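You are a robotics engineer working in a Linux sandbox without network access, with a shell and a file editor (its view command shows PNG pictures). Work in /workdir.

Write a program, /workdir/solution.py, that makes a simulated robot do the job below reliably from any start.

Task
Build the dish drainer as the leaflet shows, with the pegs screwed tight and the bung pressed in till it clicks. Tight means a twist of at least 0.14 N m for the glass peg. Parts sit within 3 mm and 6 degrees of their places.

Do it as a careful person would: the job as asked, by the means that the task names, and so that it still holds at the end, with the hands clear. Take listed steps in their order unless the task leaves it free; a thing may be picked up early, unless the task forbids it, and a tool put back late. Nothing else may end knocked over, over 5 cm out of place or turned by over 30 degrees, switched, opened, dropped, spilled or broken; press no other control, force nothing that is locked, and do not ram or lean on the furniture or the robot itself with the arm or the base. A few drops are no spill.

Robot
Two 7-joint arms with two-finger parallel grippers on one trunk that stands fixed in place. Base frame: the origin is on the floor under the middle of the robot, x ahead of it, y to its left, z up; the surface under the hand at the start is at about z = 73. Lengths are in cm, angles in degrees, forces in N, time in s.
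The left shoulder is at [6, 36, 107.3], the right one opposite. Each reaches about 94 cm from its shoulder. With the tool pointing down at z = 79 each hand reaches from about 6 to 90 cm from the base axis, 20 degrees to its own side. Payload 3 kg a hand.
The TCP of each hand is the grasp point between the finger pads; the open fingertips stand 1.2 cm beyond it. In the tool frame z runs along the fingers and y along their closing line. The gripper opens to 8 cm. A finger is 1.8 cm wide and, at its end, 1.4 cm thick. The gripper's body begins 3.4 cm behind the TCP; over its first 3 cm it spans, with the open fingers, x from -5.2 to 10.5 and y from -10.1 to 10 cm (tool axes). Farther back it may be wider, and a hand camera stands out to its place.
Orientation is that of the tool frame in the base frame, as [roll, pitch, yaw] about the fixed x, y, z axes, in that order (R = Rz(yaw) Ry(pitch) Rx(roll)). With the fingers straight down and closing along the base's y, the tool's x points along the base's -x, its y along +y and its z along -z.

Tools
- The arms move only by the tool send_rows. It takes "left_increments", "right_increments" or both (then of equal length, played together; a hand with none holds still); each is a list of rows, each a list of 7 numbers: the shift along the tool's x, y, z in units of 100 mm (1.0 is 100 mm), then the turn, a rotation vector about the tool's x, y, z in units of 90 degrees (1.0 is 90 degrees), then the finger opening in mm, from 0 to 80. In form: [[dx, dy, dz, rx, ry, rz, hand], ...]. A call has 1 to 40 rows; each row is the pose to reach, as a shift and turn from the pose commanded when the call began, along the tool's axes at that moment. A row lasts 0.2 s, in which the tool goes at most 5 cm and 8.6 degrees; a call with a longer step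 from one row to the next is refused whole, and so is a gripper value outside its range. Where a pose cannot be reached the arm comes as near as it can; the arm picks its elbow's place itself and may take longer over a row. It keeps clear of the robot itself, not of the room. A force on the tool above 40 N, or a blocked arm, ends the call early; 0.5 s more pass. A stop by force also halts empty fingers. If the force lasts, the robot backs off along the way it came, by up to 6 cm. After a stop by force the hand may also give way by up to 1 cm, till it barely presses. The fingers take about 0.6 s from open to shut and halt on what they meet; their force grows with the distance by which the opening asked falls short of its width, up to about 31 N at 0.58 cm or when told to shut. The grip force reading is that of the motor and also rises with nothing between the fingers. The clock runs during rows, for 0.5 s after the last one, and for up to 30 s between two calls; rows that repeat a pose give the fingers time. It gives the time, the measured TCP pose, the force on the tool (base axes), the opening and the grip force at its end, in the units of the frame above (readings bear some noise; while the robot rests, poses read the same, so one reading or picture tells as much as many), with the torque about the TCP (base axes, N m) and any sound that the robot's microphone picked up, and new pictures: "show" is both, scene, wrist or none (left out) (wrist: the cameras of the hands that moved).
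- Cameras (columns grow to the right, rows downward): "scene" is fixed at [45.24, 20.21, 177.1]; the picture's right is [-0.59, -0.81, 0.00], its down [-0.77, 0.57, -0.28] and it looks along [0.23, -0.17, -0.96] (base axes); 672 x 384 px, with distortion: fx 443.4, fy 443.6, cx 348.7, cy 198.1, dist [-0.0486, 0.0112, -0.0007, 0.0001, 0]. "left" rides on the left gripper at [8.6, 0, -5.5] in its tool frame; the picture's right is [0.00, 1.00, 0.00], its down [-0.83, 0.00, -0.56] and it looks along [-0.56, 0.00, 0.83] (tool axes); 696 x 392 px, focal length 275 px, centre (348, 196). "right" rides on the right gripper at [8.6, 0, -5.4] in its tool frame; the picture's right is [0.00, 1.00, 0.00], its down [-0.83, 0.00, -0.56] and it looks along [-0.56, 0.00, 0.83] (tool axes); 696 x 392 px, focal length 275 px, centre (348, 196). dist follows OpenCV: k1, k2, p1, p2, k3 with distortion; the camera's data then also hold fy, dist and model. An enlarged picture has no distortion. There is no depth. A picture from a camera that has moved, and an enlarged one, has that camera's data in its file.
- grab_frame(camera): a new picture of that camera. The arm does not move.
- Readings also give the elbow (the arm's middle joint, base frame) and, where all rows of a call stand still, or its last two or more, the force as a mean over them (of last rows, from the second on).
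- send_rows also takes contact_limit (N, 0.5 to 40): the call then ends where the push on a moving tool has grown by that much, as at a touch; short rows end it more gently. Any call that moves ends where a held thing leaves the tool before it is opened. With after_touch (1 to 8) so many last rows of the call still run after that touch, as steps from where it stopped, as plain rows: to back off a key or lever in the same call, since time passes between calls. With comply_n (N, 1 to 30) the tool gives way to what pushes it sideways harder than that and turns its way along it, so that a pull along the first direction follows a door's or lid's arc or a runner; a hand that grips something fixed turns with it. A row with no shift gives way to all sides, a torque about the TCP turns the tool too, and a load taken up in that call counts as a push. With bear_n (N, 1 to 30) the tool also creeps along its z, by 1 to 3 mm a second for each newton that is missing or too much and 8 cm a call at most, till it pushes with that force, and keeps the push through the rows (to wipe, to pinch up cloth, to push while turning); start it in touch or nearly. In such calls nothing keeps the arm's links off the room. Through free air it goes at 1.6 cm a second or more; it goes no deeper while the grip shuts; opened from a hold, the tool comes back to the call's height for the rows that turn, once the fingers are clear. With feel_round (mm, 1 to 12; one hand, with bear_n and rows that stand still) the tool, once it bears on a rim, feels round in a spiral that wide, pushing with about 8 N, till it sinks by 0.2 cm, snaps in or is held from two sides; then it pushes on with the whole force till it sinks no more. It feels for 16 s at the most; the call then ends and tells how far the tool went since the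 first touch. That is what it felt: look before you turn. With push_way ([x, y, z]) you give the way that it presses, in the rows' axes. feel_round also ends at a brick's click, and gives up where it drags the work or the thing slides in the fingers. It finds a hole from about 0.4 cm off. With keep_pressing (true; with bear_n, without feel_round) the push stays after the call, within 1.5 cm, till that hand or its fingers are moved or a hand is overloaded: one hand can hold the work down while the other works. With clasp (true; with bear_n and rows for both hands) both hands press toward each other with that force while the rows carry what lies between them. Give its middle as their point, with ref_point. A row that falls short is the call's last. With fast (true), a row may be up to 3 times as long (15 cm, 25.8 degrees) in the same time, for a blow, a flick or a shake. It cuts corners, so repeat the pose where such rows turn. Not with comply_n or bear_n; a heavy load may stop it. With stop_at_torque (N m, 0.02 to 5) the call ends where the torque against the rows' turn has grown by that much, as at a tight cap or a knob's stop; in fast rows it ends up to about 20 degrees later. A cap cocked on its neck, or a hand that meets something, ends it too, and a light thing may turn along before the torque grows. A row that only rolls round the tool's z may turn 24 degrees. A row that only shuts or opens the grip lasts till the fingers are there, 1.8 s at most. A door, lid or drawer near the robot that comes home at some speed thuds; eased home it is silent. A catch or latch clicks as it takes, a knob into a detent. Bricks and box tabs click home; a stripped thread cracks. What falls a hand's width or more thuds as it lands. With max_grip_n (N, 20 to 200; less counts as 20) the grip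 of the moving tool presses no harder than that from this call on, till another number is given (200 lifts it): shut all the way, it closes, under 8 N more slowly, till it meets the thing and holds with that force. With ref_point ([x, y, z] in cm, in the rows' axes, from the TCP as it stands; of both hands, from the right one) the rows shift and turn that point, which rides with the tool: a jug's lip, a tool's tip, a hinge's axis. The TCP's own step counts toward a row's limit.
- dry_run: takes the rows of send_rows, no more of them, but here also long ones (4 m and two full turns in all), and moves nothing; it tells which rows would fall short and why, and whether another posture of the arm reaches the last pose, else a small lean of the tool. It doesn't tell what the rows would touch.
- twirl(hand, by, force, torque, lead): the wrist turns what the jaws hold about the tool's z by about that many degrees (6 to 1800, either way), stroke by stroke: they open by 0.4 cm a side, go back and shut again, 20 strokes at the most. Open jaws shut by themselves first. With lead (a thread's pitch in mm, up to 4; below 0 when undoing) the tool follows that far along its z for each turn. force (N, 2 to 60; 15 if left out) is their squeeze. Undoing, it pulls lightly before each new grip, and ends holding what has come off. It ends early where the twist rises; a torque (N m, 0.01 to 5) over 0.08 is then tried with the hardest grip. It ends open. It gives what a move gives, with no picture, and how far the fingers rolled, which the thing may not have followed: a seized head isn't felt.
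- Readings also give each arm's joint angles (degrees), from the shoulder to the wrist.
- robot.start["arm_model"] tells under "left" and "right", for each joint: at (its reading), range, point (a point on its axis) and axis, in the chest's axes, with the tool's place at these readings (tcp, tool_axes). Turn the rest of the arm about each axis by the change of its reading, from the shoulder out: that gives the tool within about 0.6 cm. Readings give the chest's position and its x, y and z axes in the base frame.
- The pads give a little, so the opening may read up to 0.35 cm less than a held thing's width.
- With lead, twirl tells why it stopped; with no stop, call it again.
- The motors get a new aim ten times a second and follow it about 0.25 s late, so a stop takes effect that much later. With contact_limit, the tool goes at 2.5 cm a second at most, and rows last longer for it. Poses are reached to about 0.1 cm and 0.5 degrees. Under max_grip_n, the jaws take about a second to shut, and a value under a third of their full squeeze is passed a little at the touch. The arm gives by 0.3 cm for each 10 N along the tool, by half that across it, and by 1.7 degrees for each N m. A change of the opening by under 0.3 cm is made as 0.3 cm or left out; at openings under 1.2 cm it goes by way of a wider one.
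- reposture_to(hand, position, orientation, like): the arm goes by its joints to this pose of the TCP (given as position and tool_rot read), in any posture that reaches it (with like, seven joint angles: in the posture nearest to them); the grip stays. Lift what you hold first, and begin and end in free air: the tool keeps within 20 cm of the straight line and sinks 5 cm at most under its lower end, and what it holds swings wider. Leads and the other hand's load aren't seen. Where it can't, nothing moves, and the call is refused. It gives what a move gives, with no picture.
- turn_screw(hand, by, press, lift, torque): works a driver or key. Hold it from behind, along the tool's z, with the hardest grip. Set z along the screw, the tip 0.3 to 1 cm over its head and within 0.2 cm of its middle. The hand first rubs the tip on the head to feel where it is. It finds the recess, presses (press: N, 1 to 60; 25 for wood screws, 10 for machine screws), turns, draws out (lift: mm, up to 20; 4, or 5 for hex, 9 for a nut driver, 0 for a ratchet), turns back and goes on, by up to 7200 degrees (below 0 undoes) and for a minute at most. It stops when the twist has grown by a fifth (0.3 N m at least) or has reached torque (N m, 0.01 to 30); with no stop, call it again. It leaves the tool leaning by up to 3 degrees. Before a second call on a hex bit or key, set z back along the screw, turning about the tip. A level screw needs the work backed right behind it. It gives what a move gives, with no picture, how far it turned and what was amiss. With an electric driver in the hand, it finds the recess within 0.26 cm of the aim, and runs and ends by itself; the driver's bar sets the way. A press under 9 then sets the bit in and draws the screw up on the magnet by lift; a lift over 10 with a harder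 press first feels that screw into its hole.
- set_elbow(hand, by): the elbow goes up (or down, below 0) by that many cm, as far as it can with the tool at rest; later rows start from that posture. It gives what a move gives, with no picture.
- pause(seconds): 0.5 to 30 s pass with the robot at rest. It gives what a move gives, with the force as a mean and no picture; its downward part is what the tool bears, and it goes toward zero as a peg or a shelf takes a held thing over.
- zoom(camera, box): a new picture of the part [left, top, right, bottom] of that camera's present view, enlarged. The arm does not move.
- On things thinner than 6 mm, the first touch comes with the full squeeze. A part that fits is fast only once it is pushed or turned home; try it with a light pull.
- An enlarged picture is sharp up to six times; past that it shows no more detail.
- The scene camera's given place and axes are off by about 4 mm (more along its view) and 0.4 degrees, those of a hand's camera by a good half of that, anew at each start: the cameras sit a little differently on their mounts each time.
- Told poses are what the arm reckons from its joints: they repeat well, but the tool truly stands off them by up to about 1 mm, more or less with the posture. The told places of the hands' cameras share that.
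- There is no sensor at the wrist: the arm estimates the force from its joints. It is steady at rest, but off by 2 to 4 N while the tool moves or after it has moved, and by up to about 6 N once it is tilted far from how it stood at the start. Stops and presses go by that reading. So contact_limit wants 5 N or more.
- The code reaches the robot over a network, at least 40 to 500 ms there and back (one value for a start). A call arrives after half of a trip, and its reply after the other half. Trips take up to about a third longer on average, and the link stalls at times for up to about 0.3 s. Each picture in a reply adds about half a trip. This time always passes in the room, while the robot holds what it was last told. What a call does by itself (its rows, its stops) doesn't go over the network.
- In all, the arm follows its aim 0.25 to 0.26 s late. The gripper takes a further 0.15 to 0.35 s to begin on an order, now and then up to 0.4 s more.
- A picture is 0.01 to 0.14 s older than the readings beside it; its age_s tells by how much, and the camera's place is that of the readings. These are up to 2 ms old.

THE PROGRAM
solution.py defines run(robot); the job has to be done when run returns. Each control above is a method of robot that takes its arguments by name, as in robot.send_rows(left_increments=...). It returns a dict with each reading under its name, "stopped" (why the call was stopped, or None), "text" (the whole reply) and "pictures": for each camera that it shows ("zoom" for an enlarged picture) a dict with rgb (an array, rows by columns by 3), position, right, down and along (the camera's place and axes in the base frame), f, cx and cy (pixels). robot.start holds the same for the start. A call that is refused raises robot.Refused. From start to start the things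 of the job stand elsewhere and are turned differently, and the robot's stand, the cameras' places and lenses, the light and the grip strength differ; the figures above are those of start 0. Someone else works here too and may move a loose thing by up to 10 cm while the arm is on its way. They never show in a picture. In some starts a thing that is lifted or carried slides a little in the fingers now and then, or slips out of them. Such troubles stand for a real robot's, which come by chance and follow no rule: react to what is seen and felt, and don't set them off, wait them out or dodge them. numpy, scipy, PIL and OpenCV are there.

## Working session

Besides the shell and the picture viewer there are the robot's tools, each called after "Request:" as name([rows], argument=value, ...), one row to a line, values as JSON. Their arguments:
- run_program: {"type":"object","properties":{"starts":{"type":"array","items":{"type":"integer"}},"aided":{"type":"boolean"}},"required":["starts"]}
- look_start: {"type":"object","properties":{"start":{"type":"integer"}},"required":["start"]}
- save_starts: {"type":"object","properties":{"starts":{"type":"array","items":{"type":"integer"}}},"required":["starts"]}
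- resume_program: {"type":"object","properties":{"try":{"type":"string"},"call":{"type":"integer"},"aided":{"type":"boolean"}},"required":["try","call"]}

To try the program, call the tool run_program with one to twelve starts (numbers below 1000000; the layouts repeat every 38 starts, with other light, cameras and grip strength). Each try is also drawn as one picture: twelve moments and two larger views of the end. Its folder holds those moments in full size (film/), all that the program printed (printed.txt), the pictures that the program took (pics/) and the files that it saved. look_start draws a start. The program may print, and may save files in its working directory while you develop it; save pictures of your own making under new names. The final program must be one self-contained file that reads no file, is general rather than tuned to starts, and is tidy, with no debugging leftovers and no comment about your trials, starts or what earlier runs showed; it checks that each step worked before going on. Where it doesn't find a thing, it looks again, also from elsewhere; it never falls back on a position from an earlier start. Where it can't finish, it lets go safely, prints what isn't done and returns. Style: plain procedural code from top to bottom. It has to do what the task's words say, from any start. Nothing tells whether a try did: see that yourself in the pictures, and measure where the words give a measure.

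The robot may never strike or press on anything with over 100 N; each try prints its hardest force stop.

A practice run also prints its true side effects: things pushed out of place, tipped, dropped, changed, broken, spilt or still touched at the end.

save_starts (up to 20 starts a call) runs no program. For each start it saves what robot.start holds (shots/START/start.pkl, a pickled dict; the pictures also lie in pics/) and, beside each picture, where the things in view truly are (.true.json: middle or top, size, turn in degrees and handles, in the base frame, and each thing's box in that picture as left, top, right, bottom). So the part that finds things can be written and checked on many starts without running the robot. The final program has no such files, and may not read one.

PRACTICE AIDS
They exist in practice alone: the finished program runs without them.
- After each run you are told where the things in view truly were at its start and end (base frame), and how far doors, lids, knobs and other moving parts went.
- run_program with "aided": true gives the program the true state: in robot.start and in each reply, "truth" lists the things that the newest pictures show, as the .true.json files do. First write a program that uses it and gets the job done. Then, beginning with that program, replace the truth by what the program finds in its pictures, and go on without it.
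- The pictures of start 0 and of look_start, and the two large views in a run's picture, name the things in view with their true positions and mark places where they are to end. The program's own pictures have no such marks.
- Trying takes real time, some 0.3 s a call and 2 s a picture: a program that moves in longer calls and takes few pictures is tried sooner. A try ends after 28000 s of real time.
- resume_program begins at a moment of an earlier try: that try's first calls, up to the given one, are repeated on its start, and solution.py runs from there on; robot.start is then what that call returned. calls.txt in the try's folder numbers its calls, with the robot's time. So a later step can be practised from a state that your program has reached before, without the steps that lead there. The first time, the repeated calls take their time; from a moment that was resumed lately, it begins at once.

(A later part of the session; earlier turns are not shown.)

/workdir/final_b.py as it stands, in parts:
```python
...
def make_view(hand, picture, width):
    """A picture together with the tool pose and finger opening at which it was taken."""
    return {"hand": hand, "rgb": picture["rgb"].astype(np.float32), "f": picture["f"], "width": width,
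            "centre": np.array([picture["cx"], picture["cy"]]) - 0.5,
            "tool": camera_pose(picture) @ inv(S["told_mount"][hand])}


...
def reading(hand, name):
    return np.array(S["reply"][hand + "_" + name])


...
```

View /workdir/v/a.png

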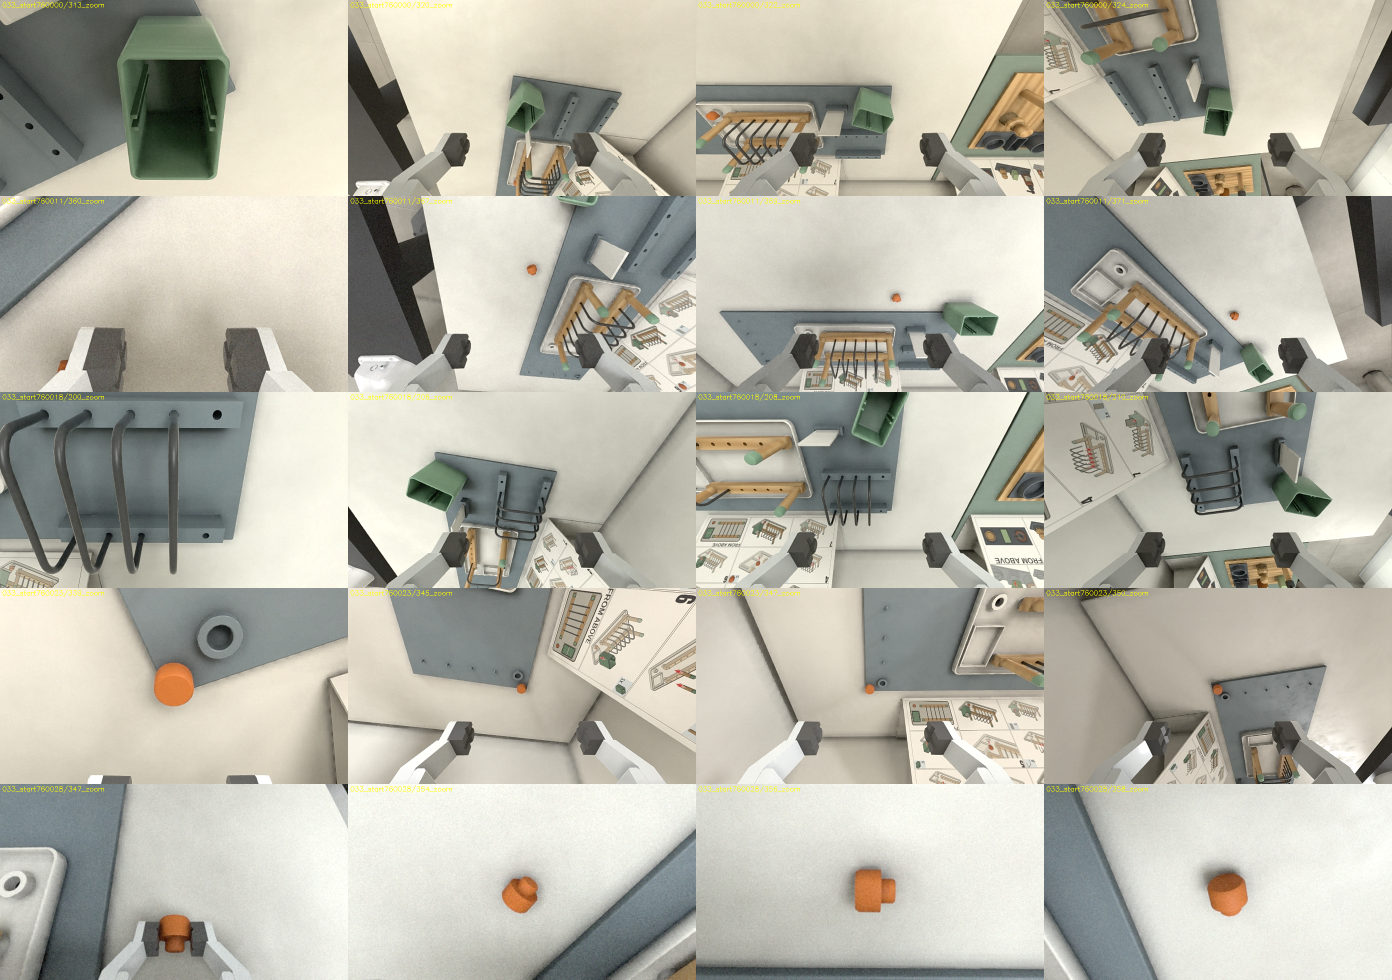

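```bash
cd /workdir && cmp solution.py final_b.py && sed -n 420,505p solution.py; echo ......; sed -n 640,960p solution.py
```

```text
    strength = rise * gate / S["white"][view["hand"]][1]
    rows = np.arange(len(pixels))
    best = np.argmax(strength * np.exp(-0.5 * (steps[6:-6] / reach) ** 2), axis=1)
    found = strength[rows, best] > 0.03
    for _ in range(3):
        best = np.clip(best, 1, rise.shape[1] - 2)
        best = best - 1 + np.argmax([rise[rows, best - 1], rise[rows, best], rise[rows, best + 1]], axis=0)
    found &= (best > 0) & (best < rise.shape[1] - 1)
    best = np.clip(best, 1, rise.shape[1] - 2)
    low, peak, high = rise[rows, best - 1], rise[rows, best], rise[rows, best + 1]
    vertex = np.clip(0.5 * (high - low) / np.maximum(2 * peak - low - high, 1e-6), -1, 1)
    return np.where(found, steps[6:-6][best] + 0.5 * vertex, np.nan)


def match(view, groups, T, reach):
    """Pairs outline points with edges: (points, normals, the edges' places along the normals)."""
    points, normals, places = [np.zeros((0, 3))], [np.zeros((0, 2))], [np.zeros(0)]
    for p, n, material in groups:
        pixels = project(view, carry(T, p))
        points.append(p)
        normals.append(n)
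        places.append(np.sum(pixels * n, 1) + find_edges(view, pixels, n, material, reach))
    return np.vstack(points), np.vstack(normals), np.concatenate(places)


def misses(view, pairs, T, camera=None):
    points, normals, places = pairs
    return np.sum(project(view, carry(T, points), camera) * normals, 1) - places


def solve(errors, x, spread, scale):
    """Robust least squares on pixel errors, with x drawn toward zero by its spread."""
    for _ in range(3):
        r = errors(x)
        seen = np.isfinite(r)
        J = np.stack([(errors(x + 1e-3 * e) - r)[seen] / 1e-3 for e in np.eye(len(x))], 1)
        weights = 1 / (1 + (r[seen] / scale) ** 2) ** 2
        x = x - np.linalg.solve(J.T * weights @ J + np.diag(spread ** -2.0),
                                J.T @ (weights * r[seen]) + x / spread ** 2)
    return x


def fit(shape, T, views, spread, play=0.5, pivot=None, others=()):
    """Moves the pose T, by about `play` at most, till the shape's edges lie on those in the views.

    `spread` is how far it may shift along and turn about the axes of `pivot`. Returns the pose and the
    share of the outline that found its edge."""
    pivot = shift(*T[:3, 3]) if pivot is None else pivot
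    spread = np.maximum(spread, 1e-4)
    hidden = [hidden_mask(view, others) for view in views]

    def posed(x):
        return pivot @ nudge(x) @ inv(pivot) @ T

    def errors(x):
        return np.concatenate([misses(view, p, posed(x)) for view, p in zip(views, pairs)])

    x = np.zeros(6)
    scale = np.mean([view["f"] / np.linalg.norm(eye(view)[:3, 3] - pivot[:3, 3]) for view in views])
    for share in (1.0, 1.0, 0.5, 0.25, 0.0, 0.0):
        reach = round(max(3, max(share * play, 0.08) * scale))
        pairs = [match(view, outline(view, shape, posed(x), mask), posed(x), reach)
                 for view, mask in zip(views, hidden)]
        x = solve(errors, x, spread, 0.5 * reach)
    last = errors(x)
    return posed(x), np.sum(np.abs(last) < max(1.2, 0.065 * scale)) / max(len(last), 15)


# ---------------------------------------------------------------- moving

UPPER_ARM, FOREARM, ELBOW_ROOM = 32.66, 39.28, 13
# where a hand waits: ahead of the robot, aside of the board's middle, above it
PARK = {"left": np.array([53, 48, 29]), "right": np.array([53, -43, 29])}


def side_of(hand):
    return 1 if hand == "left" else -1


def other(hand):
    return HANDS[hand == "left"]


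def reading(hand, name):
    return np.array(S["reply"][hand + "_" + name])

......


# ---------------------------------------------------------------- keeping clear of things

CELL, MAP_CORNER = 0.2, np.float32([10, -90])
HAND_BOXES = [  # body, clamp, camera (two), its stalk, flange; in the tool's frame
    ((-3.1, 3.1), (-10.1, 10.1), (-9.9, -3.4)), ((-5.3, -3.1), (-2.6, 2.6), (-9.9, -4.6)),
    ((7.0, 9.7), (-2.0, 2.0), (-8.5, -5.0)), ((9.7, 10.6), (-2.0, 2.0), (-8.5, -5.7)),
    ((3.1, 7.0), (-1.0, 1.0), (-9.0, -6.0)), ((-5.3, 5.3), (-5.3, 5.3), (-20.0, -10.0))]


def skin(box, gap):
    """Points on the faces of a box, but for its rear one."""
    points = block(*[np.linspace(a, b, int(abs(b - a) / gap) + 2) for a, b in box])
    return points[np.any(points == points.max(0), axis=1) | np.any((points == points.min(0))[:, :2], axis=1)]


HAND_SKIN = np.vstack([skin(box, 0.9) for box in HAND_BOXES[:-1]] + [skin(HAND_BOXES[-1], 1.8)])
JOINT_SKIN = lathe((0, -7), (2, -6.7), (4, -5.7), (5.5, -4.3), (7, 0))[::2]


def hand_points(opening):
    roots = [skin(((-1, 1), (side * (opening / 2 + a), side * (opening / 2 + b)), z), 0.7) for side in (-1, 1)
             for a, b, z in ((0.8, 2.2, (-2.0, -0.6)), (1.2, 3.0, (-3.4, -2.0)))]
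    ends = [skin(((-0.9, 0.9), (side * opening / 2, side * (opening / 2 + 1.4)), (-0.6, 1.2)), 0.7) for side in (-1, 1)]
    return np.vstack([HAND_SKIN] + roots + ends)


def filling(kind):
    """Points all through a part, its corners among them."""
    chance = np.random.default_rng(0)
    points = [corners_of(kind)]
    for corners, _ in KIT[kind]["pieces"]:
        a, b = corners[chance.integers(len(corners), size=(2, 600 // len(KIT[kind]["pieces"])))]
        points.append(a + chance.random((len(a), 1)) * (b - a))
    return np.vstack(points)


def relief(pieces, grow=0):
    """A map of heights: the table, the board and the base's floor, and these convex pieces."""
    heights = np.full((600, 900), S["board"][2, 3] - BOARD_THICKNESS, np.float32)
    pieces = [carry(S["board"], BOARD), carry(S["base"], TRAY)] + pieces
    for piece in sorted(pieces, key=lambda corners: corners[:, 2].max()):
        cells = ((piece[:, :2] - MAP_CORNER) / CELL)[:, ::-1].astype(np.float32)
        cv2.fillConvexPoly(heights, np.round(cv2.convexHull(cells)).astype(np.int32), float(piece[:, 2].max()))
    return cv2.dilate(heights, np.ones((2 * grow + 1,) * 2, np.uint8))


def standing(*without):
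    """The parts whose places are known, but for these and those in a hand."""
    return [part for part in S["parts"] if part["pose"] is not None
            and not any(part is gone for gone in without + tuple(S["held"].values()))]


def silhouettes(*without):
    return [piece for part in standing(*without) for piece in pieces_of(part)]


def surroundings(*without, grow=1):
    fixed = [carry(S["base"], piece) for piece in ON_BASE] + [carry(S["board"], piece) for piece in ON_BOARD]
    loose = [carry(part["pose"], piece) for part in standing(*without)
             for piece in KIT[part["kind"]].get("shell") or [corners for corners, _ in KIT[part["kind"]]["pieces"]]]
    return relief(fixed + loose, grow)


def level_at(heights, points):
    cells = (np.float32(points[..., :2]) - MAP_CORNER) / np.float32(CELL) + np.float32(0.5)
    return np.take(heights, cells[..., 0].astype(np.int32) * heights.shape[1] + cells[..., 1].astype(np.int32),
                   mode="clip")


def headroom(heights, points):
    return np.min(points[..., 2] - level_at(heights, points), -1)


def room(hand, T, points, heights):
    """For each tool pose of T, how far the wrist and these points of the tool's frame are above things."""
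    wrist, forearm = posture(hand, T)[:2]
    arm = np.concatenate([(S["shoulder"][hand] + wrist - back * forearm)[:, None] + JOINT_SKIN for back in (0, 12)], 1)
    points = np.float32(np.c_[points, np.ones(len(points))].T)
    free = [headroom(heights, (np.float32(T[k:k + 50, :3]) @ points).transpose(0, 2, 1)) for k in range(0, len(T), 50)]
    return np.minimum(headroom(heights, arm), np.concatenate(free))


def travel(hand, target, opening=None, margin=1.5):
    """Goes to the target: up, across and down where something stands in the way."""
    start, part = tool(hand), S["held"].get(hand)
    gaps = [S["opening"][hand]] if opening is None else set(np.linspace(S["opening"][hand], opening, 3))
    points = np.vstack([hand_points(gap) for gap in gaps])
    if part:
        points = np.vstack([points, carry(part["in_hand"], filling(part["kind"]))])
    way = np.array([start] + line(hand, start, target, 1.0, 4.0))
    short = margin - room(hand, way, points, surroundings(grow=4))
    stops = [target]
    if short.max() > 0:
        level = min(np.max((way[:, 2, 3] + short)[short > 0]), S["board"][2, 3] + 32)
        stops = [raised(T, max(level - T[2, 3], 0)) for T in (start, target)] + stops
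    poses = []
    for a, b in zip([start] + stops, stops):
        if not np.allclose(a, b):
            poses += line(hand, a, b, *((4.5, 8.0) if part else (7.0, 16.0)))
            poses.append(b)
    return sweep(hand, poses, opening, fast=not part)


def park(hand):
    place = PARK[hand] + S["board"][:3, 3] * (0, 1, 1)
    if np.linalg.norm(tool(hand)[:3, 3] - place) > 3:
        travel(hand, facing(place))


def bring_in(hand, target, opening=None):
    """Travels with one hand, once the other is out of the way."""
    park(other(hand))
    return travel(hand, target, opening)


# ---------------------------------------------------------------- looking

def snap(hand, box=(0, 0, 696, 392)):
    picture = S["robot"].zoom(camera=hand, box=[int(round(b)) for b in box])["pictures"]["zoom"]
    view = make_view(hand, picture, float(reading(hand, "width")))
    return view


def look(hand, points, most=4.0):
    """A picture that is enlarged, by `most` at the most, to show these points."""
    size = np.array([696, 392])
    whole = {"hand": hand, "tool": tool(hand), "f": S["focal"][hand], "centre": size / 2}
    pixels = np.clip(project(whole, points), 0, size)
    low, high = pixels.min(0), pixels.max(0)
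    half = size / 2 * np.clip(np.max((high - low + 30) / size), 1 / most, 1)
    middle = np.clip((low + high) / 2, half, size - half)
    return snap(hand, np.r_[middle - half, middle + half])


def viewpoint(hand, target, distance, yaw=0, lean=0):
    """The tool pose at which the camera has the target in the middle of its picture."""
    T = facing((0, 0, 0), yaw, lean)
    return shift(*(target - carry(T @ S["mount"][hand], (0, 0, distance)))) @ T


def find_base(view):
    """The base's pose, or None: where a white rim of its size has the blue-grey board all round it."""
    chance = np.random.default_rng(0)
    hidden = hidden_mask(view) > 0
    board, white = mask_of(view, "board"), mask_of(view, "white")
    contrast = np.where(hidden, 0, board - white).astype(np.float32)
    along = np.linspace(0, 1, 8)[:, None, None]
    corners = block((-1, 1), (-1, 1), (1,))[[0, 1, 3, 2]]
    ring = (corners + along * (np.roll(corners, 1, 0) - corners)).reshape(-1, 3)
    points = np.vstack([ring * (10.7, 17.2, 1.2), ring * (8.7, 15.2, 1.2), ring * (4, 10, 1.2)])
    weights = np.repeat([1, -0.7, -0.3], len(ring)) / len(ring)
    x = np.zeros((1, 6))
    for scale in 0.5 ** np.arange(6):
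        x = np.repeat(x, 6000 // len(x), 0)
        x[:, [0, 1, 5]] += chance.uniform(-1, 1, (len(x), 3)) * scale * np.array([14, 14, 25])
        T = S["base"] @ poses_of(UPRIGHT, x)
        pixels = np.clip(project(view, points @ T[:, :3, :3].transpose(0, 2, 1) + T[:, None, :3, 3]), -9, 999)
        x = x[np.argsort(-sample(contrast, pixels) @ weights)[:20]]
    if not S["mapped"]:
        S["board"] = S["base"] @ nudge(x[0])
    T, quality = fit(BASE, S["base"] @ nudge(x[0]), [view], [2, 2, 0.5, 0, 0, 3], 1.2)
    return T if quality > 0.5 else None


def pad_edges(view):
    """The edges of the black finger pads, whose places are known: (points, normals, material) in groups."""
    groups = []
    for side in (-1, 1):
        def at(x, y, z):
            return np.array([[x, side * (view["width"] / 2 + y), z]])
        for start, end, inside in ((at(0.865, 0.94, -0.3), at(0.865, 0.94, 0.7), at(0.865, 0.5, 0)),
                                   (at(-0.7, 0.8, -0.577), at(0.7, 0.8, -0.577), at(0, 0.5, -0.577)),
                                   (at(0.865, 0.35, 0.964), at(0.865, 0.85, 0.964), at(0.865, 0.5, 0)),
                                   (at(-0.852, 0.35, -0.556), at(-0.852, 0.75, -0.556), at(0, 0.5, -0.577))):
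            points, normals = walk(view, view["tool"], start, end, project(view, carry(view["tool"], inside[0])), 5)
            pixels = project(view, carry(view["tool"], points))
            keep = np.all((pixels > 5) & (pixels < np.array(view["rgb"].shape[1::-1]) - 6), axis=1)
            if keep.any():
                groups.append((points[keep], normals[keep], "dark"))
    return groups


def rough_shift(hand, pad_views):
    """The shift of the camera from its told place at which the pads' edges are darker inside than outside."""
    S["mount"][hand] = S["told_mount"][hand]
    shifts = block(*[np.linspace(-most, most, 31) for most in (0.9, 0.9, 1.5)])
    score = -2 * np.sum(shifts ** 2, 1)
    for view in pad_views:
        level = np.log(cv2.GaussianBlur(view["rgb"].sum(2), (0, 0), 2) + 9)
        for points, normals, _ in pad_edges(view):
            pixels = project(view, carry(inv(S["mount"][hand]), points[::3]) - shifts[:, None], np.eye(4))
            inner, outer = (sample(level, pixels + way * normals[::3], np.nan) for way in (-6, 6))
            score += np.nansum(np.clip((outer - inner) / 0.3, -0.5, 1), 1)
    return shifts[np.argmax(score)]


def calibrate(hand, base_views, pad_views):
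    """Finds where the hand's camera truly sits, and the base's pose, from the base's outline and the pads."""
    told, guess = S["told_mount"][hand], S["base"]
    spread = np.r_[[0.5] * 3, [0.4] * 3, 1, 1, 1, 0.03, 0.03, 2, [0.04] * 6 * len(base_views)]
    x = np.r_[rough_shift(hand, pad_views), np.zeros(len(spread) - 3)]

    def base_in(k, x):
        wobble = base_views[k]["tool"] @ nudge(x[12 + 6 * k:18 + 6 * k]) @ inv(base_views[k]["tool"])
        return wobble @ guess @ nudge(x[6:12])

    def errors(x):
        mount = told @ nudge(x[:6])
        return np.concatenate(
            [misses(v, p, base_in(k, x), v["tool"] @ mount) for k, (v, p) in enumerate(zip(base_views, on_base))]
            + [0.5 * misses(v, p, v["tool"], v["tool"] @ mount) for v, p in zip(pad_views, on_pads)])

    for reach in (20, 16, 10, 6, 4, 4, 3, 3):
        S["mount"][hand] = told @ nudge(x[:6])
        on_base = [match(v, outline(v, BASE, base_in(k, x), hidden_mask(v)), base_in(k, x), reach)
                   for k, v in enumerate(base_views)]
        on_pads = [match(v, pad_edges(v), v["tool"], min(reach + 1, 10)) for v in pad_views]
        x = solve(errors, x, spread, 0.4 * reach)
    S["mount"][hand] = told @ nudge(x[:6])
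    return guess @ nudge(x[6:12]), np.mean(np.abs(errors(x)) < 1)


def learn_camera(hand):
    side = side_of(hand)
    base_views, pad_views = [], []
    for yaw, lean, offset, distance in ((25, 8, 8, 25), (0, 0, 4, 27), (-35, -5, 6, 27)):
        target = carry(S["base"], (0, side * offset, BOSS_TOP))
        bring_in(hand, viewpoint(hand, target, distance, side * yaw, lean), 8.0)
        base_views.append(snap(hand, (80, 45, 616, 347)))
        if yaw == 0:
            pad_views += [snap(hand, (150, 235, 330, 345)), snap(hand, (366, 235, 546, 345))]
    grip(hand, 4.0)
    pad_views.append(snap(hand, (218, 220, 478, 366)))
    return calibrate(hand, base_views, pad_views)


def wake(robot):
    """Takes in the start's readings."""
    S.update(robot=robot, reply=robot.start, opening={}, shoulder={}, told_mount={},
             mount={}, white={}, focal={}, held={}, parts=[], grips={}, clicks=0, mapped=False)
    chest = np.array(robot.start["chest axes"]).T
    for hand in HANDS:
        picture = robot.start["pictures"][hand]
        S["opening"][hand] = 8.0
        S["shoulder"][hand] = robot.start["chest position"] + chest @ robot.start["arm_model"][hand]["point"][0]
        S["mount"][hand] = S["told_mount"][hand] = inv(tool(hand)) @ camera_pose(picture)
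        S["white"][hand], S["focal"][hand] = white_level(picture["rgb"]), picture["f"]


# ---------------------------------------------------------------- finding the parts

def specks(kind, count=70):
    """Points spread through the part, many of them near its ends, in groups of one material that each must show."""
    chance = np.random.default_rng(0)
    pieces = KIT[kind]["pieces"]
    sizes = np.array([np.linalg.norm(np.ptp(corners, axis=0)) for corners, _ in pieces])
    groups = {}
    for (corners, material), size in zip(pieces, sizes):
        n = int(round(count * size / sizes.sum()))
        a, b = corners[chance.integers(len(corners), size=(2, n))]
        points = a + chance.beta(0.4, 0.4, (n, 1)) * (b - a)
        if kind == "rail":  # or a pose that bridges two rails would seem as good
            points[n // 3:, 0] = np.linspace(-10, 10, n - n // 3)
        points += (corners.mean(0) - points) * np.minimum(0.2 / np.ptp(corners, axis=0), 0.5)
        if kind == "hoop":
            a, b = corners.reshape(2, -1, 3).mean(1)
            points = a + (np.arange(n)[:, None] + 0.5) / n * (b - a)
        limb = int(corners[:, 0].mean() / 5)
        groups.setdefault((material, limb), []).append(points - middle_of(kind))
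    return [(np.vstack(points), material) for (material, _), points in groups.items()]


def evidence(view, material, others):
    """For each pixel, from -1 to 1, whether it speaks against or for the material; nan where it can't tell."""
    hidden = hidden_mask(view) > 0
    if material == "pale":  # it shows against the board, not against the table or the base
        like, against = mask_of(view, "white"), 1
        board, base = carry(S["board"], BOARD * (0.97, 0.99, 0)), carry(S["base"], BASE["pieces"][0][0])
        hidden |= (like > 0.3) & (paint(view, [board]) <= paint(view, [base], 2))
    else:
        like = mask_of(view, material)
        against = 0.15 + 0.85 * np.maximum(mask_of(view, "board"), mask_of(view, "white"))
    like = np.clip(1.5 * like, 0, 1)
    image = (like - against * (1 - like)) * (1 - paint(view, others, 1))
    return np.where(hidden, np.nan, image).astype(np.float32)


def poses_of(rest, x):
    """Poses from rows of: the middle's place, a lean about x and y, a yaw."""
    T = np.tile(np.eye(4), (len(x), 1, 1))
    lean = Rotation.from_rotvec(x[:, 3:6] * (1, 1, 0), degrees=True)
    T[:, :3, :3] = (lean * Rotation.from_rotvec(x[:, 3:6] * (0, 0, 1), degrees=True)).as_matrix() @ rest[:3, :3]
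    T[:, :3, 3] = x[:, :3]
    return T


def agreement(groups, T, views, images, stands=True):
    """How well the pictures bear out each of the poses T, from -1 to 1."""
    shares = []
    for points, material in groups:
        world = points @ T[:, :3, :3].transpose(0, 2, 1) + T[:, None, :3, 3]
        values = np.hstack([sample(image[material], np.clip(project(view, world), -9, 999), np.nan)
                            for view, image in zip(views, images)])
        if stands:
            values[np.hstack([behind_stand(view, world) for view in views])] = np.nan
        seen = np.isfinite(values).sum(1)
        weight = np.maximum(seen + 0.25 * (values.shape[1] - seen), len(points) * min(len(views), 1.5))
        shares.append(np.nansum(values, 1) / weight)
    return (np.mean(shares, 0) + np.min(shares, 0)) / 2


def widened(image, pixels):
    """The evidence spread out, so that a guess which is off by some pixels still finds support."""
    kernel = cv2.getStructuringElement(cv2.MORPH_ELLIPSE, (2 * pixels + 1,) * 2)
    spread = cv2.dilate(cv2.GaussianBlur(np.nan_to_num(image), (0, 0), pixels / 4), kernel)
    return cv2.GaussianBlur(spread, (0, 0), pixels / 2) + 0 * image


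def on_table(points):
```

```bash
cd /workdir && sed -n 960,1345p solution.py
```

```text
def on_table(points):
    """Whether these points lie low over the table, and not on the leaflet."""
    x, y, z = carry(inv(S["board"]), points).T
    return (np.abs(y) < TABLE[:, 1].max()) & ((x < 19) | (np.abs(y) > 22)) & (z < 12)


def varied(x):
    """The rows of poses without those that are much like an earlier one."""
    return x[np.sort(np.unique(np.round(x[:, [0, 1, 2, 5]] / (1.5, 1.5, 1.5, 20)), axis=0, return_index=True)[1])]


def search(kind, views, others, near):
    """Poses, best first, at which the part's colours fill the places where the views would show it.

    They lie within near[2] of the point near[:2]."""
    chance = np.random.default_rng(len(others))
    groups, ground, found = specks(kind), relief([]), []
    images = [{m: evidence(view, m, others) for m in {m for _, m in groups}} for view in views]
    scales = [view["f"] / np.linalg.norm(eye(view)[:3, 3] - (*near[:2], S["board"][2, 3])) for view in views]
    blurred = [{m: widened(e, int(0.4 * scale) + 1) for m, e in image.items()} for image, scale in zip(images, scales)]
    for rest in KIT[kind]["rests"]:
        height = carry(resting(kind, rest, 0, 0, 0), middle_of(kind))[2]

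        def merit(x, maps):
            gap = x[:, 2] - height - level_at(ground, x)
            return (agreement(groups, poses_of(rest, x), views, maps, maps is images and kind in SLOTS)
                    - 0.003 * np.hypot(x[:, 3], x[:, 4]) - 0.03 * np.abs(gap) - np.maximum(-gap - 1, 0))

        def improve(x, maps, steps):
            for size in steps:
                moves = chance.normal(size=(len(x), 24, 6)) * size * np.array([0.6, 0.6, 0.4, 4, 4, 8])
                moves *= chance.random(moves.shape) < 0.6
                moves[:, 0] = 0
                tried = x[:, None] + moves
                x = tried[np.arange(len(x)), merit(tried.reshape(-1, 6), maps).reshape(len(x), -1).argmax(1)]
            return x[np.argsort(-merit(x, maps))]

        guesses = [np.zeros((0, 6))]
        for (view, image), (points, material) in itertools.product(zip(views, images), groups):
            pixels = np.argwhere(np.nan_to_num(image[material]) > 0.6)[:, ::-1]
            if len(pixels) > 5:
                x = np.zeros((20000, 6))
                x[:, 5] = chance.uniform(-180, 180, len(x))
                x[::3, 5] = heading(S["board"][:3, 0]) + 90 * np.round(x[::3, 5] / 90)
                propped = np.arange(len(x)) % 2
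                x[:, 3:5] = propped[:, None] * chance.normal(0, 12, (len(x), 2))
                above = height + propped * chance.uniform(0, 3, len(x))
                arm = np.einsum("nij,nj->ni", poses_of(rest, x)[:, :3, :3], chance.choice(points, len(x)))
                pixels = chance.choice(pixels, len(x))
                for _ in range(2):
                    x[:, :3] = on_level(view, pixels, (level_at(ground, x) + above + arm[:, 2])[:, None]) - arm
                guesses.append(x)
        x = np.vstack(guesses)
        x = x[on_table(x[:, :3]) & (np.linalg.norm(x[:, :2] - near[:2], axis=1) < near[2])]
        if len(x):
            x = chance.permutation(x)[:20000]
            x = improve(varied(x[np.argsort(-merit(x, blurred))])[:100], blurred, (1.5, 1.2, 1, 1, 0.7, 0.5))
            x = varied(x)[:24]
            for slot in SLOTS.get(kind, []) if rest is UPRIGHT else []:
                guess = as_six(S["board"] @ slot @ shift(*middle_of(kind)))
                if np.linalg.norm(guess[:2] - near[:2]) < near[2]:
                    x = np.vstack([x, guess])
            x = improve(x, images, 0.8 ** np.arange(12))
            chosen = []
            for value, pose in zip(merit(x, images), poses_of(rest, x) @ shift(*-middle_of(kind))):
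                if len(chosen) < 3 and all(apart(kind, pose, taken) > 0.8 for _, taken in chosen):
                    chosen.append((value, pose))
            found += chosen
    return sorted(found, key=lambda pair: -pair[0])


def twins_of(kind):
    return np.array([turn("z", 360 * k / KIT[kind]["twins"]) for k in range(KIT[kind]["twins"])])


def apart(kind, A, B):
    """How far, at the most, a point of the part lies from its like, between two poses."""
    corners = corners_of(kind)
    if KIT[kind]["twins"] > 2:
        corners = corners * (0, 0, 1)
    return min(np.linalg.norm(carry(A, corners) - carry(B @ twin, corners), axis=1).max()
               for twin in twins_of(kind)[:2])


def levelled(kind, pose):
    """The nearest pose, with the same middle, in which the part would rest on a level top."""
    up = pose[2, :3]
    if KIT[kind]["twins"] > 2 and abs(up[2]) < 0.7:
        up = unit(up * (1, 1, 0))
    else:
        up = np.sign(up) * (np.abs(up) == np.abs(up).max())
    up, middle = pose[:3, :3] @ up, carry(pose, middle_of(kind))
    return shift(*middle) @ turn(unit(np.cross(up, UP)), angle(up, UP)) @ shift(*-middle) @ pose


def refit(kind, pose, views, play=0.6, others=()):
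    """Fits a part that stands or lies somewhere: level, unless a tilt suits the views clearly better."""
    pivot = shift(*carry(pose, middle_of(kind)))
    level = levelled(kind, pose)
    for _ in range(2):
        gap = headroom(relief([]), carry(level, corners_of(kind)))
        down = abs(gap) < 0.4 and (kind, round(level[2, 2])) != ("hoop", 1)
        spread = (1, 1, 0.2 * (not down), 0, 0, 10)
        level, quality = fit(KIT[kind], raised(level, -gap * down), views, spread, play, pivot, others)
        if down:
            break
    if quality < 0.9:
        tilted, better = fit(KIT[kind], pose, views, (1, 1, 0.3, 6, 6, 10), play, pivot, others)
        if better > quality + 0.1:
            return raised(tilted, np.clip(-headroom(relief([]), carry(tilted, corners_of(kind))), 0, 0.3)), better
    return level, quality


def hollow_seen(poses, views):
    """From -1 to 1, whether the holder is dark within its open end and bright on its closed one."""
    votes = []
    for (pose, view), (z, way) in itertools.product(zip(poses, views), ((8.95, 1), (0, -1))):
        end = carry(pose, block(np.linspace(-3.4, 3.4, 12), np.linspace(-2.1, 2.1, 8), (z,)))
        pixels = project(view, end)
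        levels = sample(view["rgb"], pixels)[sample(hidden_mask(view), pixels, 1) == 0, 1] / S["white"][view["hand"]][1]
        if way * unit(eye(view)[:3, 3] - end.mean(0)) @ pose[:3, 2] > 0.3 and len(levels) > 40:
            votes.append(way * np.clip((0.31 - np.percentile(levels, 15)) / 0.1, -1, 1))
    return sum(votes) / max(len(votes), 1)


def marks_seen(kind, poses, views):
    """From -1 to 1, whether each view shows the holes that it would with the part at its pose."""
    if kind == "holder":
        return hollow_seen(poses, views)
    shape = {"pieces": [], "rims": KIT[kind].get("rims", ())}
    found = []
    for pose, view in zip(poses, views):
        near = max(1.5, 0.08 * view["f"] / np.linalg.norm(eye(view)[:3, 3] - pose[:3, 3]))
        pairs = match(view, outline(view, shape, pose, hidden_mask(view)), pose, round(2 * near))
        found += list(np.abs(misses(view, pairs, pose)) < near)
    return (2 * sum(found) - len(found)) / max(len(found), 30 * len(views))


def find(kind, views, known, near):
    """The pose of one more part of this kind in the views, or None."""
    hiding = [piece for part in known if kind != "hoop" for piece in pieces_of(part)]
    colours = {material for _, material in KIT[kind]["pieces"]}
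    alike = [piece for part in known if KIT[part["kind"]]["pieces"][0][1] in colours for piece in pieces_of(part)]
    ground, judged = relief([]), [(0.9, 0, None)]

    def judge(value, guess):
        pose, quality = refit(kind, guess, views, 0.6, hiding)
        # views from different sides disagree a little about the place, so each is also fitted by itself
        poses, shares = zip(*[fit(KIT[kind], pose, [view], (0.02, 0.02, 0.02, 0, 0, 0), 0.25, None, hiding)
                              for view in views])
        quality = max(quality, np.mean(shares))
        gap = headroom(ground, carry(pose, corners_of(kind)))
        total = value + quality + 0.5 * marks_seen(kind, poses, views) - 0.3 * min(abs(gap), 1)
        centre = carry(pose, middle_of(kind))
        if quality > 0.35 and on_table(centre) and all(np.linalg.norm(centre_of(p) - centre) > 1 for p in known):
            judged.append((total, value, pose))

    guesses = search(kind, views, alike, near)
    for value, guess in guesses:
        if value > max(0.25, guesses[0][0] - 0.2):
            judge(value, guess)
    total, value, best = max(judged, key=lambda entry: entry[0])
    turns = []
    if kind == "rail":  # its four long sides differ only in their holes
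        turns = [turn("x", roll) for roll in (90, 180, 270)]
    if kind == "bung" and total < 1.8:  # it may lean on something, any way up
        turns = [turn("z", yaw) @ turn("y", tilt) for yaw in range(0, 360, 60) for tilt in (35, 70, 110, 145)]
    for by in turns if best is not None else []:
        judge(value, best @ shift(*middle_of(kind)) @ by @ shift(*-middle_of(kind)))
    _, _, best = max(judged, key=lambda entry: entry[0])
    return best


def look_around(target, distance, span, hand=None):
    """Views of a place, `span` to each side, from up to three directions."""
    hand = hand or min(HANDS, key=lambda h: np.linalg.norm(target - S["shoulder"][h]))
    heights, views = surroundings(grow=4), []
    for yaws in ((-80, -55, -30), (0,), (80, 55, 30)):
        for yaw, lean, farther in itertools.product(yaws, (0, 15, 30), (0, 7, 14)):
            T = viewpoint(hand, target, distance + farther, yaw, lean)
            if strain(hand, T) < 3 and room(hand, T[None], hand_points(8), heights)[0] > 1.5:
                bring_in(hand, T, 8.0)
                views.append(look(hand, target + block((-span, span), (-span, span), (0,))))
                break
    return views


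def survey(hand, place):
    """Looks over a part of the table and notes the parts whose places aren't known."""
    target = carry(S["board"], place)
    views = look_around(target, 38, 30, hand)
    for kind in KIT:
        for part in S["parts"]:
            if views and part["kind"] == kind and part["pose"] is None:
                part["pose"] = find(kind, views, standing(), (target[0], target[1], 30))
                if part["pose"] is None:
                    break
                part["seen"], part["sure"] = centre_of(part), False


def inspect(part):
    """Looks closely, from several sides, where the part was last seen. Returns whether it is there."""
    part["pose"], target = None, part["seen"]
    size = np.linalg.norm(np.ptp(corners_of(part["kind"]), axis=0)) / 2
    views = look_around(target, 20 + size / 2, size + 3)
    if views:
        part["pose"] = find(part["kind"], views, standing(), (target[0], target[1], size + 4))
    if part["pose"] is not None:
        part["seen"], part["sure"] = centre_of(part), True
    return part["pose"] is not None


def locate(part):
    """Looks for a part, first round its last place and then all over the table."""
    places = [(x, y, 0) for x in (0, -24) for y in (-30, 0, 30)] + [(20, -40, 0), (20, 40, 0)]
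    if part["seen"] is not None:
        last = carry(inv(S["board"]), part["seen"]) * (1, 1, 0)
        places = [last] + sorted(places, key=lambda place: np.linalg.norm(place - last))
    for place in places:
        part["pose"] = None
        survey(None, place)
        if part["pose"] is not None and inspect(part):
            return True
    return False


# ---------------------------------------------------------------- choosing hands and grips

BACK = shift(0, 0, -3.0)  # the last stretch, along the fingers


def meets_body(points):
    """Whether any of these points of the tool's frame is at, or behind, the hand's body."""
    x, y, z = points.T
    return any(np.any((x > xs[0] - 0.3) & (x < xs[1] + 0.3) & (np.abs(y) < ys[1] + 0.3) & (z < zs[1] + 0.4))
               for xs, ys, zs in HAND_BOXES)


def grips_of(kind):
    """The tool poses, in the part's frame, at which the hand's body keeps clear of it; their spans, costs and points.

    A span is the part's width, the fingers' opening, and how much deeper they go if nothing stops them."""
    if kind not in S["grips"]:
        grips, points = [], filling(kind)
        flips = (0,) if KIT[kind]["twins"] > 2 else (0, 180)
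        for point, closing, width, opening, widest, on_pad, cost in HOLDS[kind]:
            for slant, flip, (x, z) in itertools.product(np.arange(-172.5, 181, 7.5), flips, on_pad):
                G = shift(*point) @ closing @ facing((0, 0, 0), flip, slant) @ shift(-x, 0, -z)
                if abs(slant) <= widest and not meets_body(carry(inv(G), points)):
                    span = (width, opening, 0.35 * ((x, z) in TIP))
                    grips.append((G, span, cost + min(abs(slant), 60) / 25 + 2 * np.hypot(x, z - 0.3), point))
        S["grips"][kind] = [np.array(column) for column in zip(*grips)]
    return S["grips"][kind]


def access(kind, pose, heights, skew=0):
    """For each hand and grip, the cost of holding the part at this pose, and the best tool pose for it.

    With a skew the fingers come turned about the vertical, and turn the part as they shut."""
    grips, spans, _, points = grips_of(kind)
    poses = pose @ twins_of(kind)
    tools = turn("z", skew) @ poses[None] @ grips[:, None]
    pivots = np.einsum("tij,gj->gti", poses[:, :3, :3], points) + poses[:, :3, 3]
    tools[..., :3, 3] += pivots - carry(turn("z", skew), pivots)
    costs = np.full((2,) + tools.shape[:2], np.inf)
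    for h, hand in enumerate(HANDS):
        steep = (tools[..., 2, 2] < -0.45) & (np.abs(tools[..., 2, 1]) < 0.5)
        T = tools[steep]
        costs[h][steep] = (strain(hand, T) + 0.3 * np.minimum(strain(hand, raised(T @ BACK, 6)), 10)
                           + (np.arccos(np.clip(-T[:, 2, 2], -1, 1)) / 0.6) ** 2)
        for opening in set(spans[:, 1]):
            pick = np.isfinite(costs[h]) & (spans[:, 1:2] == opening)
            if pick.any():
                free = np.minimum(*[room(hand, T, hand_points(opening), heights)
                                    for T in (tools[pick], tools[pick] @ BACK)])
                costs[h][pick] += np.where(free < 0.08, np.inf, 3 * np.maximum(0.5 - free, 0))
    best = costs.argmin(2)
    return costs.min(2), tools[np.arange(len(grips)), best]


def lay_bys(part, heights):
    """Free poses in which the part can be set down between two grips."""
    kind = part["kind"]
    rests = {"rail": KIT["rail"]["rests"][:1 if part["pose"][2, 2] > 0.7 else 4],  # to roll it, it is stood on end
             "peg": KIT["peg"]["rests"][:1 if part["pose"][2, 2] > 0.7 else 2], "holder": KIT["holder"]["rests"][:3],
             "bung": [turn("y", tilt) for tilt in (0, 10, 90, 105, 180)]}.get(kind, [])  # tilted, it settles by itself
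    level = S["board"][2, 3] - BOARD_THICKNESS
    near, far = (cv2.dilate(heights, np.ones((size, size), np.uint8)) for size in (13, 81))
    spots = [(-21, -8), (-21, 8), (-20, 0), (-20, -16), (-20, 16), (-28, -8), (-28, 8)]
    spots = sorted((carry(S["board"], (x, y, 0)) for x, y in spots), key=lambda spot: level_at(far, spot) > level + 5)
    poses = []
    if kind == "divider" and abs(part["pose"][2, 2]) < 0.7:  # with its top over the board's edge it can be taken aslant
        flat = [S["board"] @ resting(kind, turn("y", -90) @ turn("z", 90), -11.6, y, 0) for y in (-20, -27, 30, 35)]
        return [T for T in flat if headroom(heights, carry(T, filling(kind))) > -0.05]
    for rest in rests:
        upright = abs(rest[2, 2]) > 0.999
        for yaw in range(0, 360, 45) if not upright else (0,) if KIT[kind]["twins"] > 2 else (0, 60, 90, 120):
            here = [resting(kind, turn("z", yaw) @ rest, x, y, level) for x, y, _ in spots]
            free = [T for T in here if level_at(near, carry(T, filling(kind))).max() < level + 0.05]
            poses += free if upright else free[:2]
    return poses


def route(part, goal, heights, detours=True):
    """The first leg of the best way to bring the part to the goal (None: to any lay-by), or None if there is none.

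    A leg has the hand, the part's width, the tool poses at which it is taken and left, and the whole way's cost."""
    kind = part["kind"]
    grips, spans, grip_costs, _ = grips_of(kind)
    most = {"bung": 40, "hoop": 20}.get(kind, 0)
    for skew in sorted(range(-most, most + 1, 10), key=abs):
        places, options = [part["pose"]], [access(kind, part["pose"], heights, skew)]
        if np.isfinite(options[0][0]).any():
            break
    else:
        return None
    if goal is not None:  # a peg is turned by the wrist; the fingertips alone can't press a hoop or the bung in
        unfit = {"peg": np.abs(grips[:, 2, 2]) < 0.999, "bung": spans[:, 2] > 0,
                 "hoop": (spans[:, 2] > 0) & (goal[2, 2] > 0.999)}.get(kind, False)
        cost, tools = access(kind, goal, heights)
        places.append(goal)
        options.append((cost + np.where(unfit, np.inf, grip_costs), tools))
    if goal is None or (detours and (skew or np.min(options[0][0] + options[1][0] + grip_costs) > 5)):
        places += lay_bys(part, heights)
        options += [access(kind, pose, heights) for pose in places[len(options):]]
    costs = np.array([cost + 3 * (k > 1 and 0.1 < abs(places[k][2, 2]) < 0.99) for k, (cost, _) in enumerate(options)])
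    legs = np.array([np.min(cost + costs + grip_costs, axis=(1, 2)) for cost in costs]) + 4
    if skew and goal is not None and goal[2, 2] > 0.999:
        legs[0, 1] = np.inf
    to_go = np.where(np.arange(len(places)) == 1, 0, np.inf) if goal is not None else np.zeros(len(places))
    for _ in range(3):
        to_go = np.minimum(to_go, np.min(legs + to_go, axis=1))
    if len(places) < 2 or not np.isfinite(legs[0, 1:] + to_go[1:]).any():
        return None
    k = 1 + np.argmin(legs[0, 1:] + to_go[1:])
    h, g = np.unravel_index(np.argmin(costs[0] + costs[k] + grip_costs), costs[0].shape)
    return {"hand": HANDS[h], "grip": grips[g], "span": spans[g] + (0.007 * abs(skew), 0, 0),
            "take": options[0][1][h, g], "leave": options[k][1][h, g],
            "last": goal is not None and k == 1, "cost": legs[0, k] + to_go[k]}


# ---------------------------------------------------------------- taking and leaving

def in_front(view, part):
    """The pieces of other parts that are nearer to the camera than this one."""
    distance = np.linalg.norm(centre_of(part) - eye(view)[:3, 3])
    return [piece for piece in silhouettes(part) if np.linalg.norm(piece.mean(0) - eye(view)[:3, 3]) < distance]


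def holding(hand):
    """Whether the fingers are still as far apart as the part is wide; if not, the part counts as lost."""
    part = S["held"].get(hand)
    if part and reading(hand, "width") < max(part["width"] - 0.45, 0.15):
        part.update(seen=tool(hand)[:3, 3] * (1, 1, 0) + UP * S["board"][2, 3], pose=None)
        del S["held"][hand]
    return hand in S["held"]


def back_off(hand, opening=None):
    """Draws the open fingers away from what they were round."""
    if opening is not None:
        grip(hand, opening)
    back = tool(hand) @ BACK
    send(hand, line(hand, tool(hand), back, 1.5) + line(hand, back, raised(back, 5)))


def take(part, leg, lift=3):
    """Looks at the part once more, grips it and lifts it. Returns whether the hand holds it."""
    hand, kind = leg["hand"], part["kind"]
    width, opening, deeper = leg["span"]
    if not bring_in(hand, raised(leg["take"] @ BACK, 5), opening):
        return False
    view = look(hand, np.vstack(pieces_of(part)), 2.0)
    pivot = shift(*centre_of(part)) @ turn("z", heading(part["pose"][:3, 0]))
    spread = (0.5, 0.5, 0.02, 1.0 if kind == "hoop" else 0.2, 0.2, 3)
    pose, quality = fit(KIT[kind], part["pose"], [view], spread, 0.7, pivot, in_front(view, part))
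    if quality < (0.35 if kind == "hoop" else 0.5):
        part["pose"] = None
        return False
    moved, T = apart(kind, pose, part["pose"]), pose @ inv(part["pose"]) @ leg["take"]
    part["pose"], part["seen"] = pose, carry(pose, middle_of(kind))
    if moved > 0.8:
        return False
    move(hand, T @ BACK)
    move(hand, T @ shift(0, 0, deeper), step=0.3 if deeper else 0.5, contact_limit=8)
    if deeper:
```

```bash
cd /workdir && grep -n -A6 "^def snap" src/40_look.py; python3 - <<'E'
s=open('final_b.py').read()
a='''    view = make_view(hand, picture, float(reading(hand, "width")))
    return view
'''
assert s.count(a)==1
open('solution.py','w').write(s.replace(a,'''    return make_view(hand, picture, float(reading(hand, "width")))
'''))
E
cp solution.py final_c.py; diff final_b.py solution.py; python3 -c "import solution; print('imports ok')"; python3 lint.py | grep -v shadows
```

```text
5:def snap(hand, box=(0, 0, 696, 392)):
6-    picture = S["robot"].zoom(camera=hand, box=[int(round(b)) for b in box])["pictures"]["zoom"]
7-    view = make_view(hand, picture, float(reading(hand, "width")))
8-    keep(view)  # dbg
9-    return view
10-
11-
761,762c761
<     view = make_view(hand, picture, float(reading(hand, "width")))
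<     return view
---
>     return make_view(hand, picture, float(reading(hand, "width")))
imports ok
unused globals ['run']
4+ blank lines 0 | words []
['base', 'board', 'bung', 'clicks', 'focal', 'grips', 'held', 'holder', 'hoop', 'mapped', 'mount', 'opening', 'parts', 'reply', 'robot', 'shoulder', 'told_mount', 'white']
```

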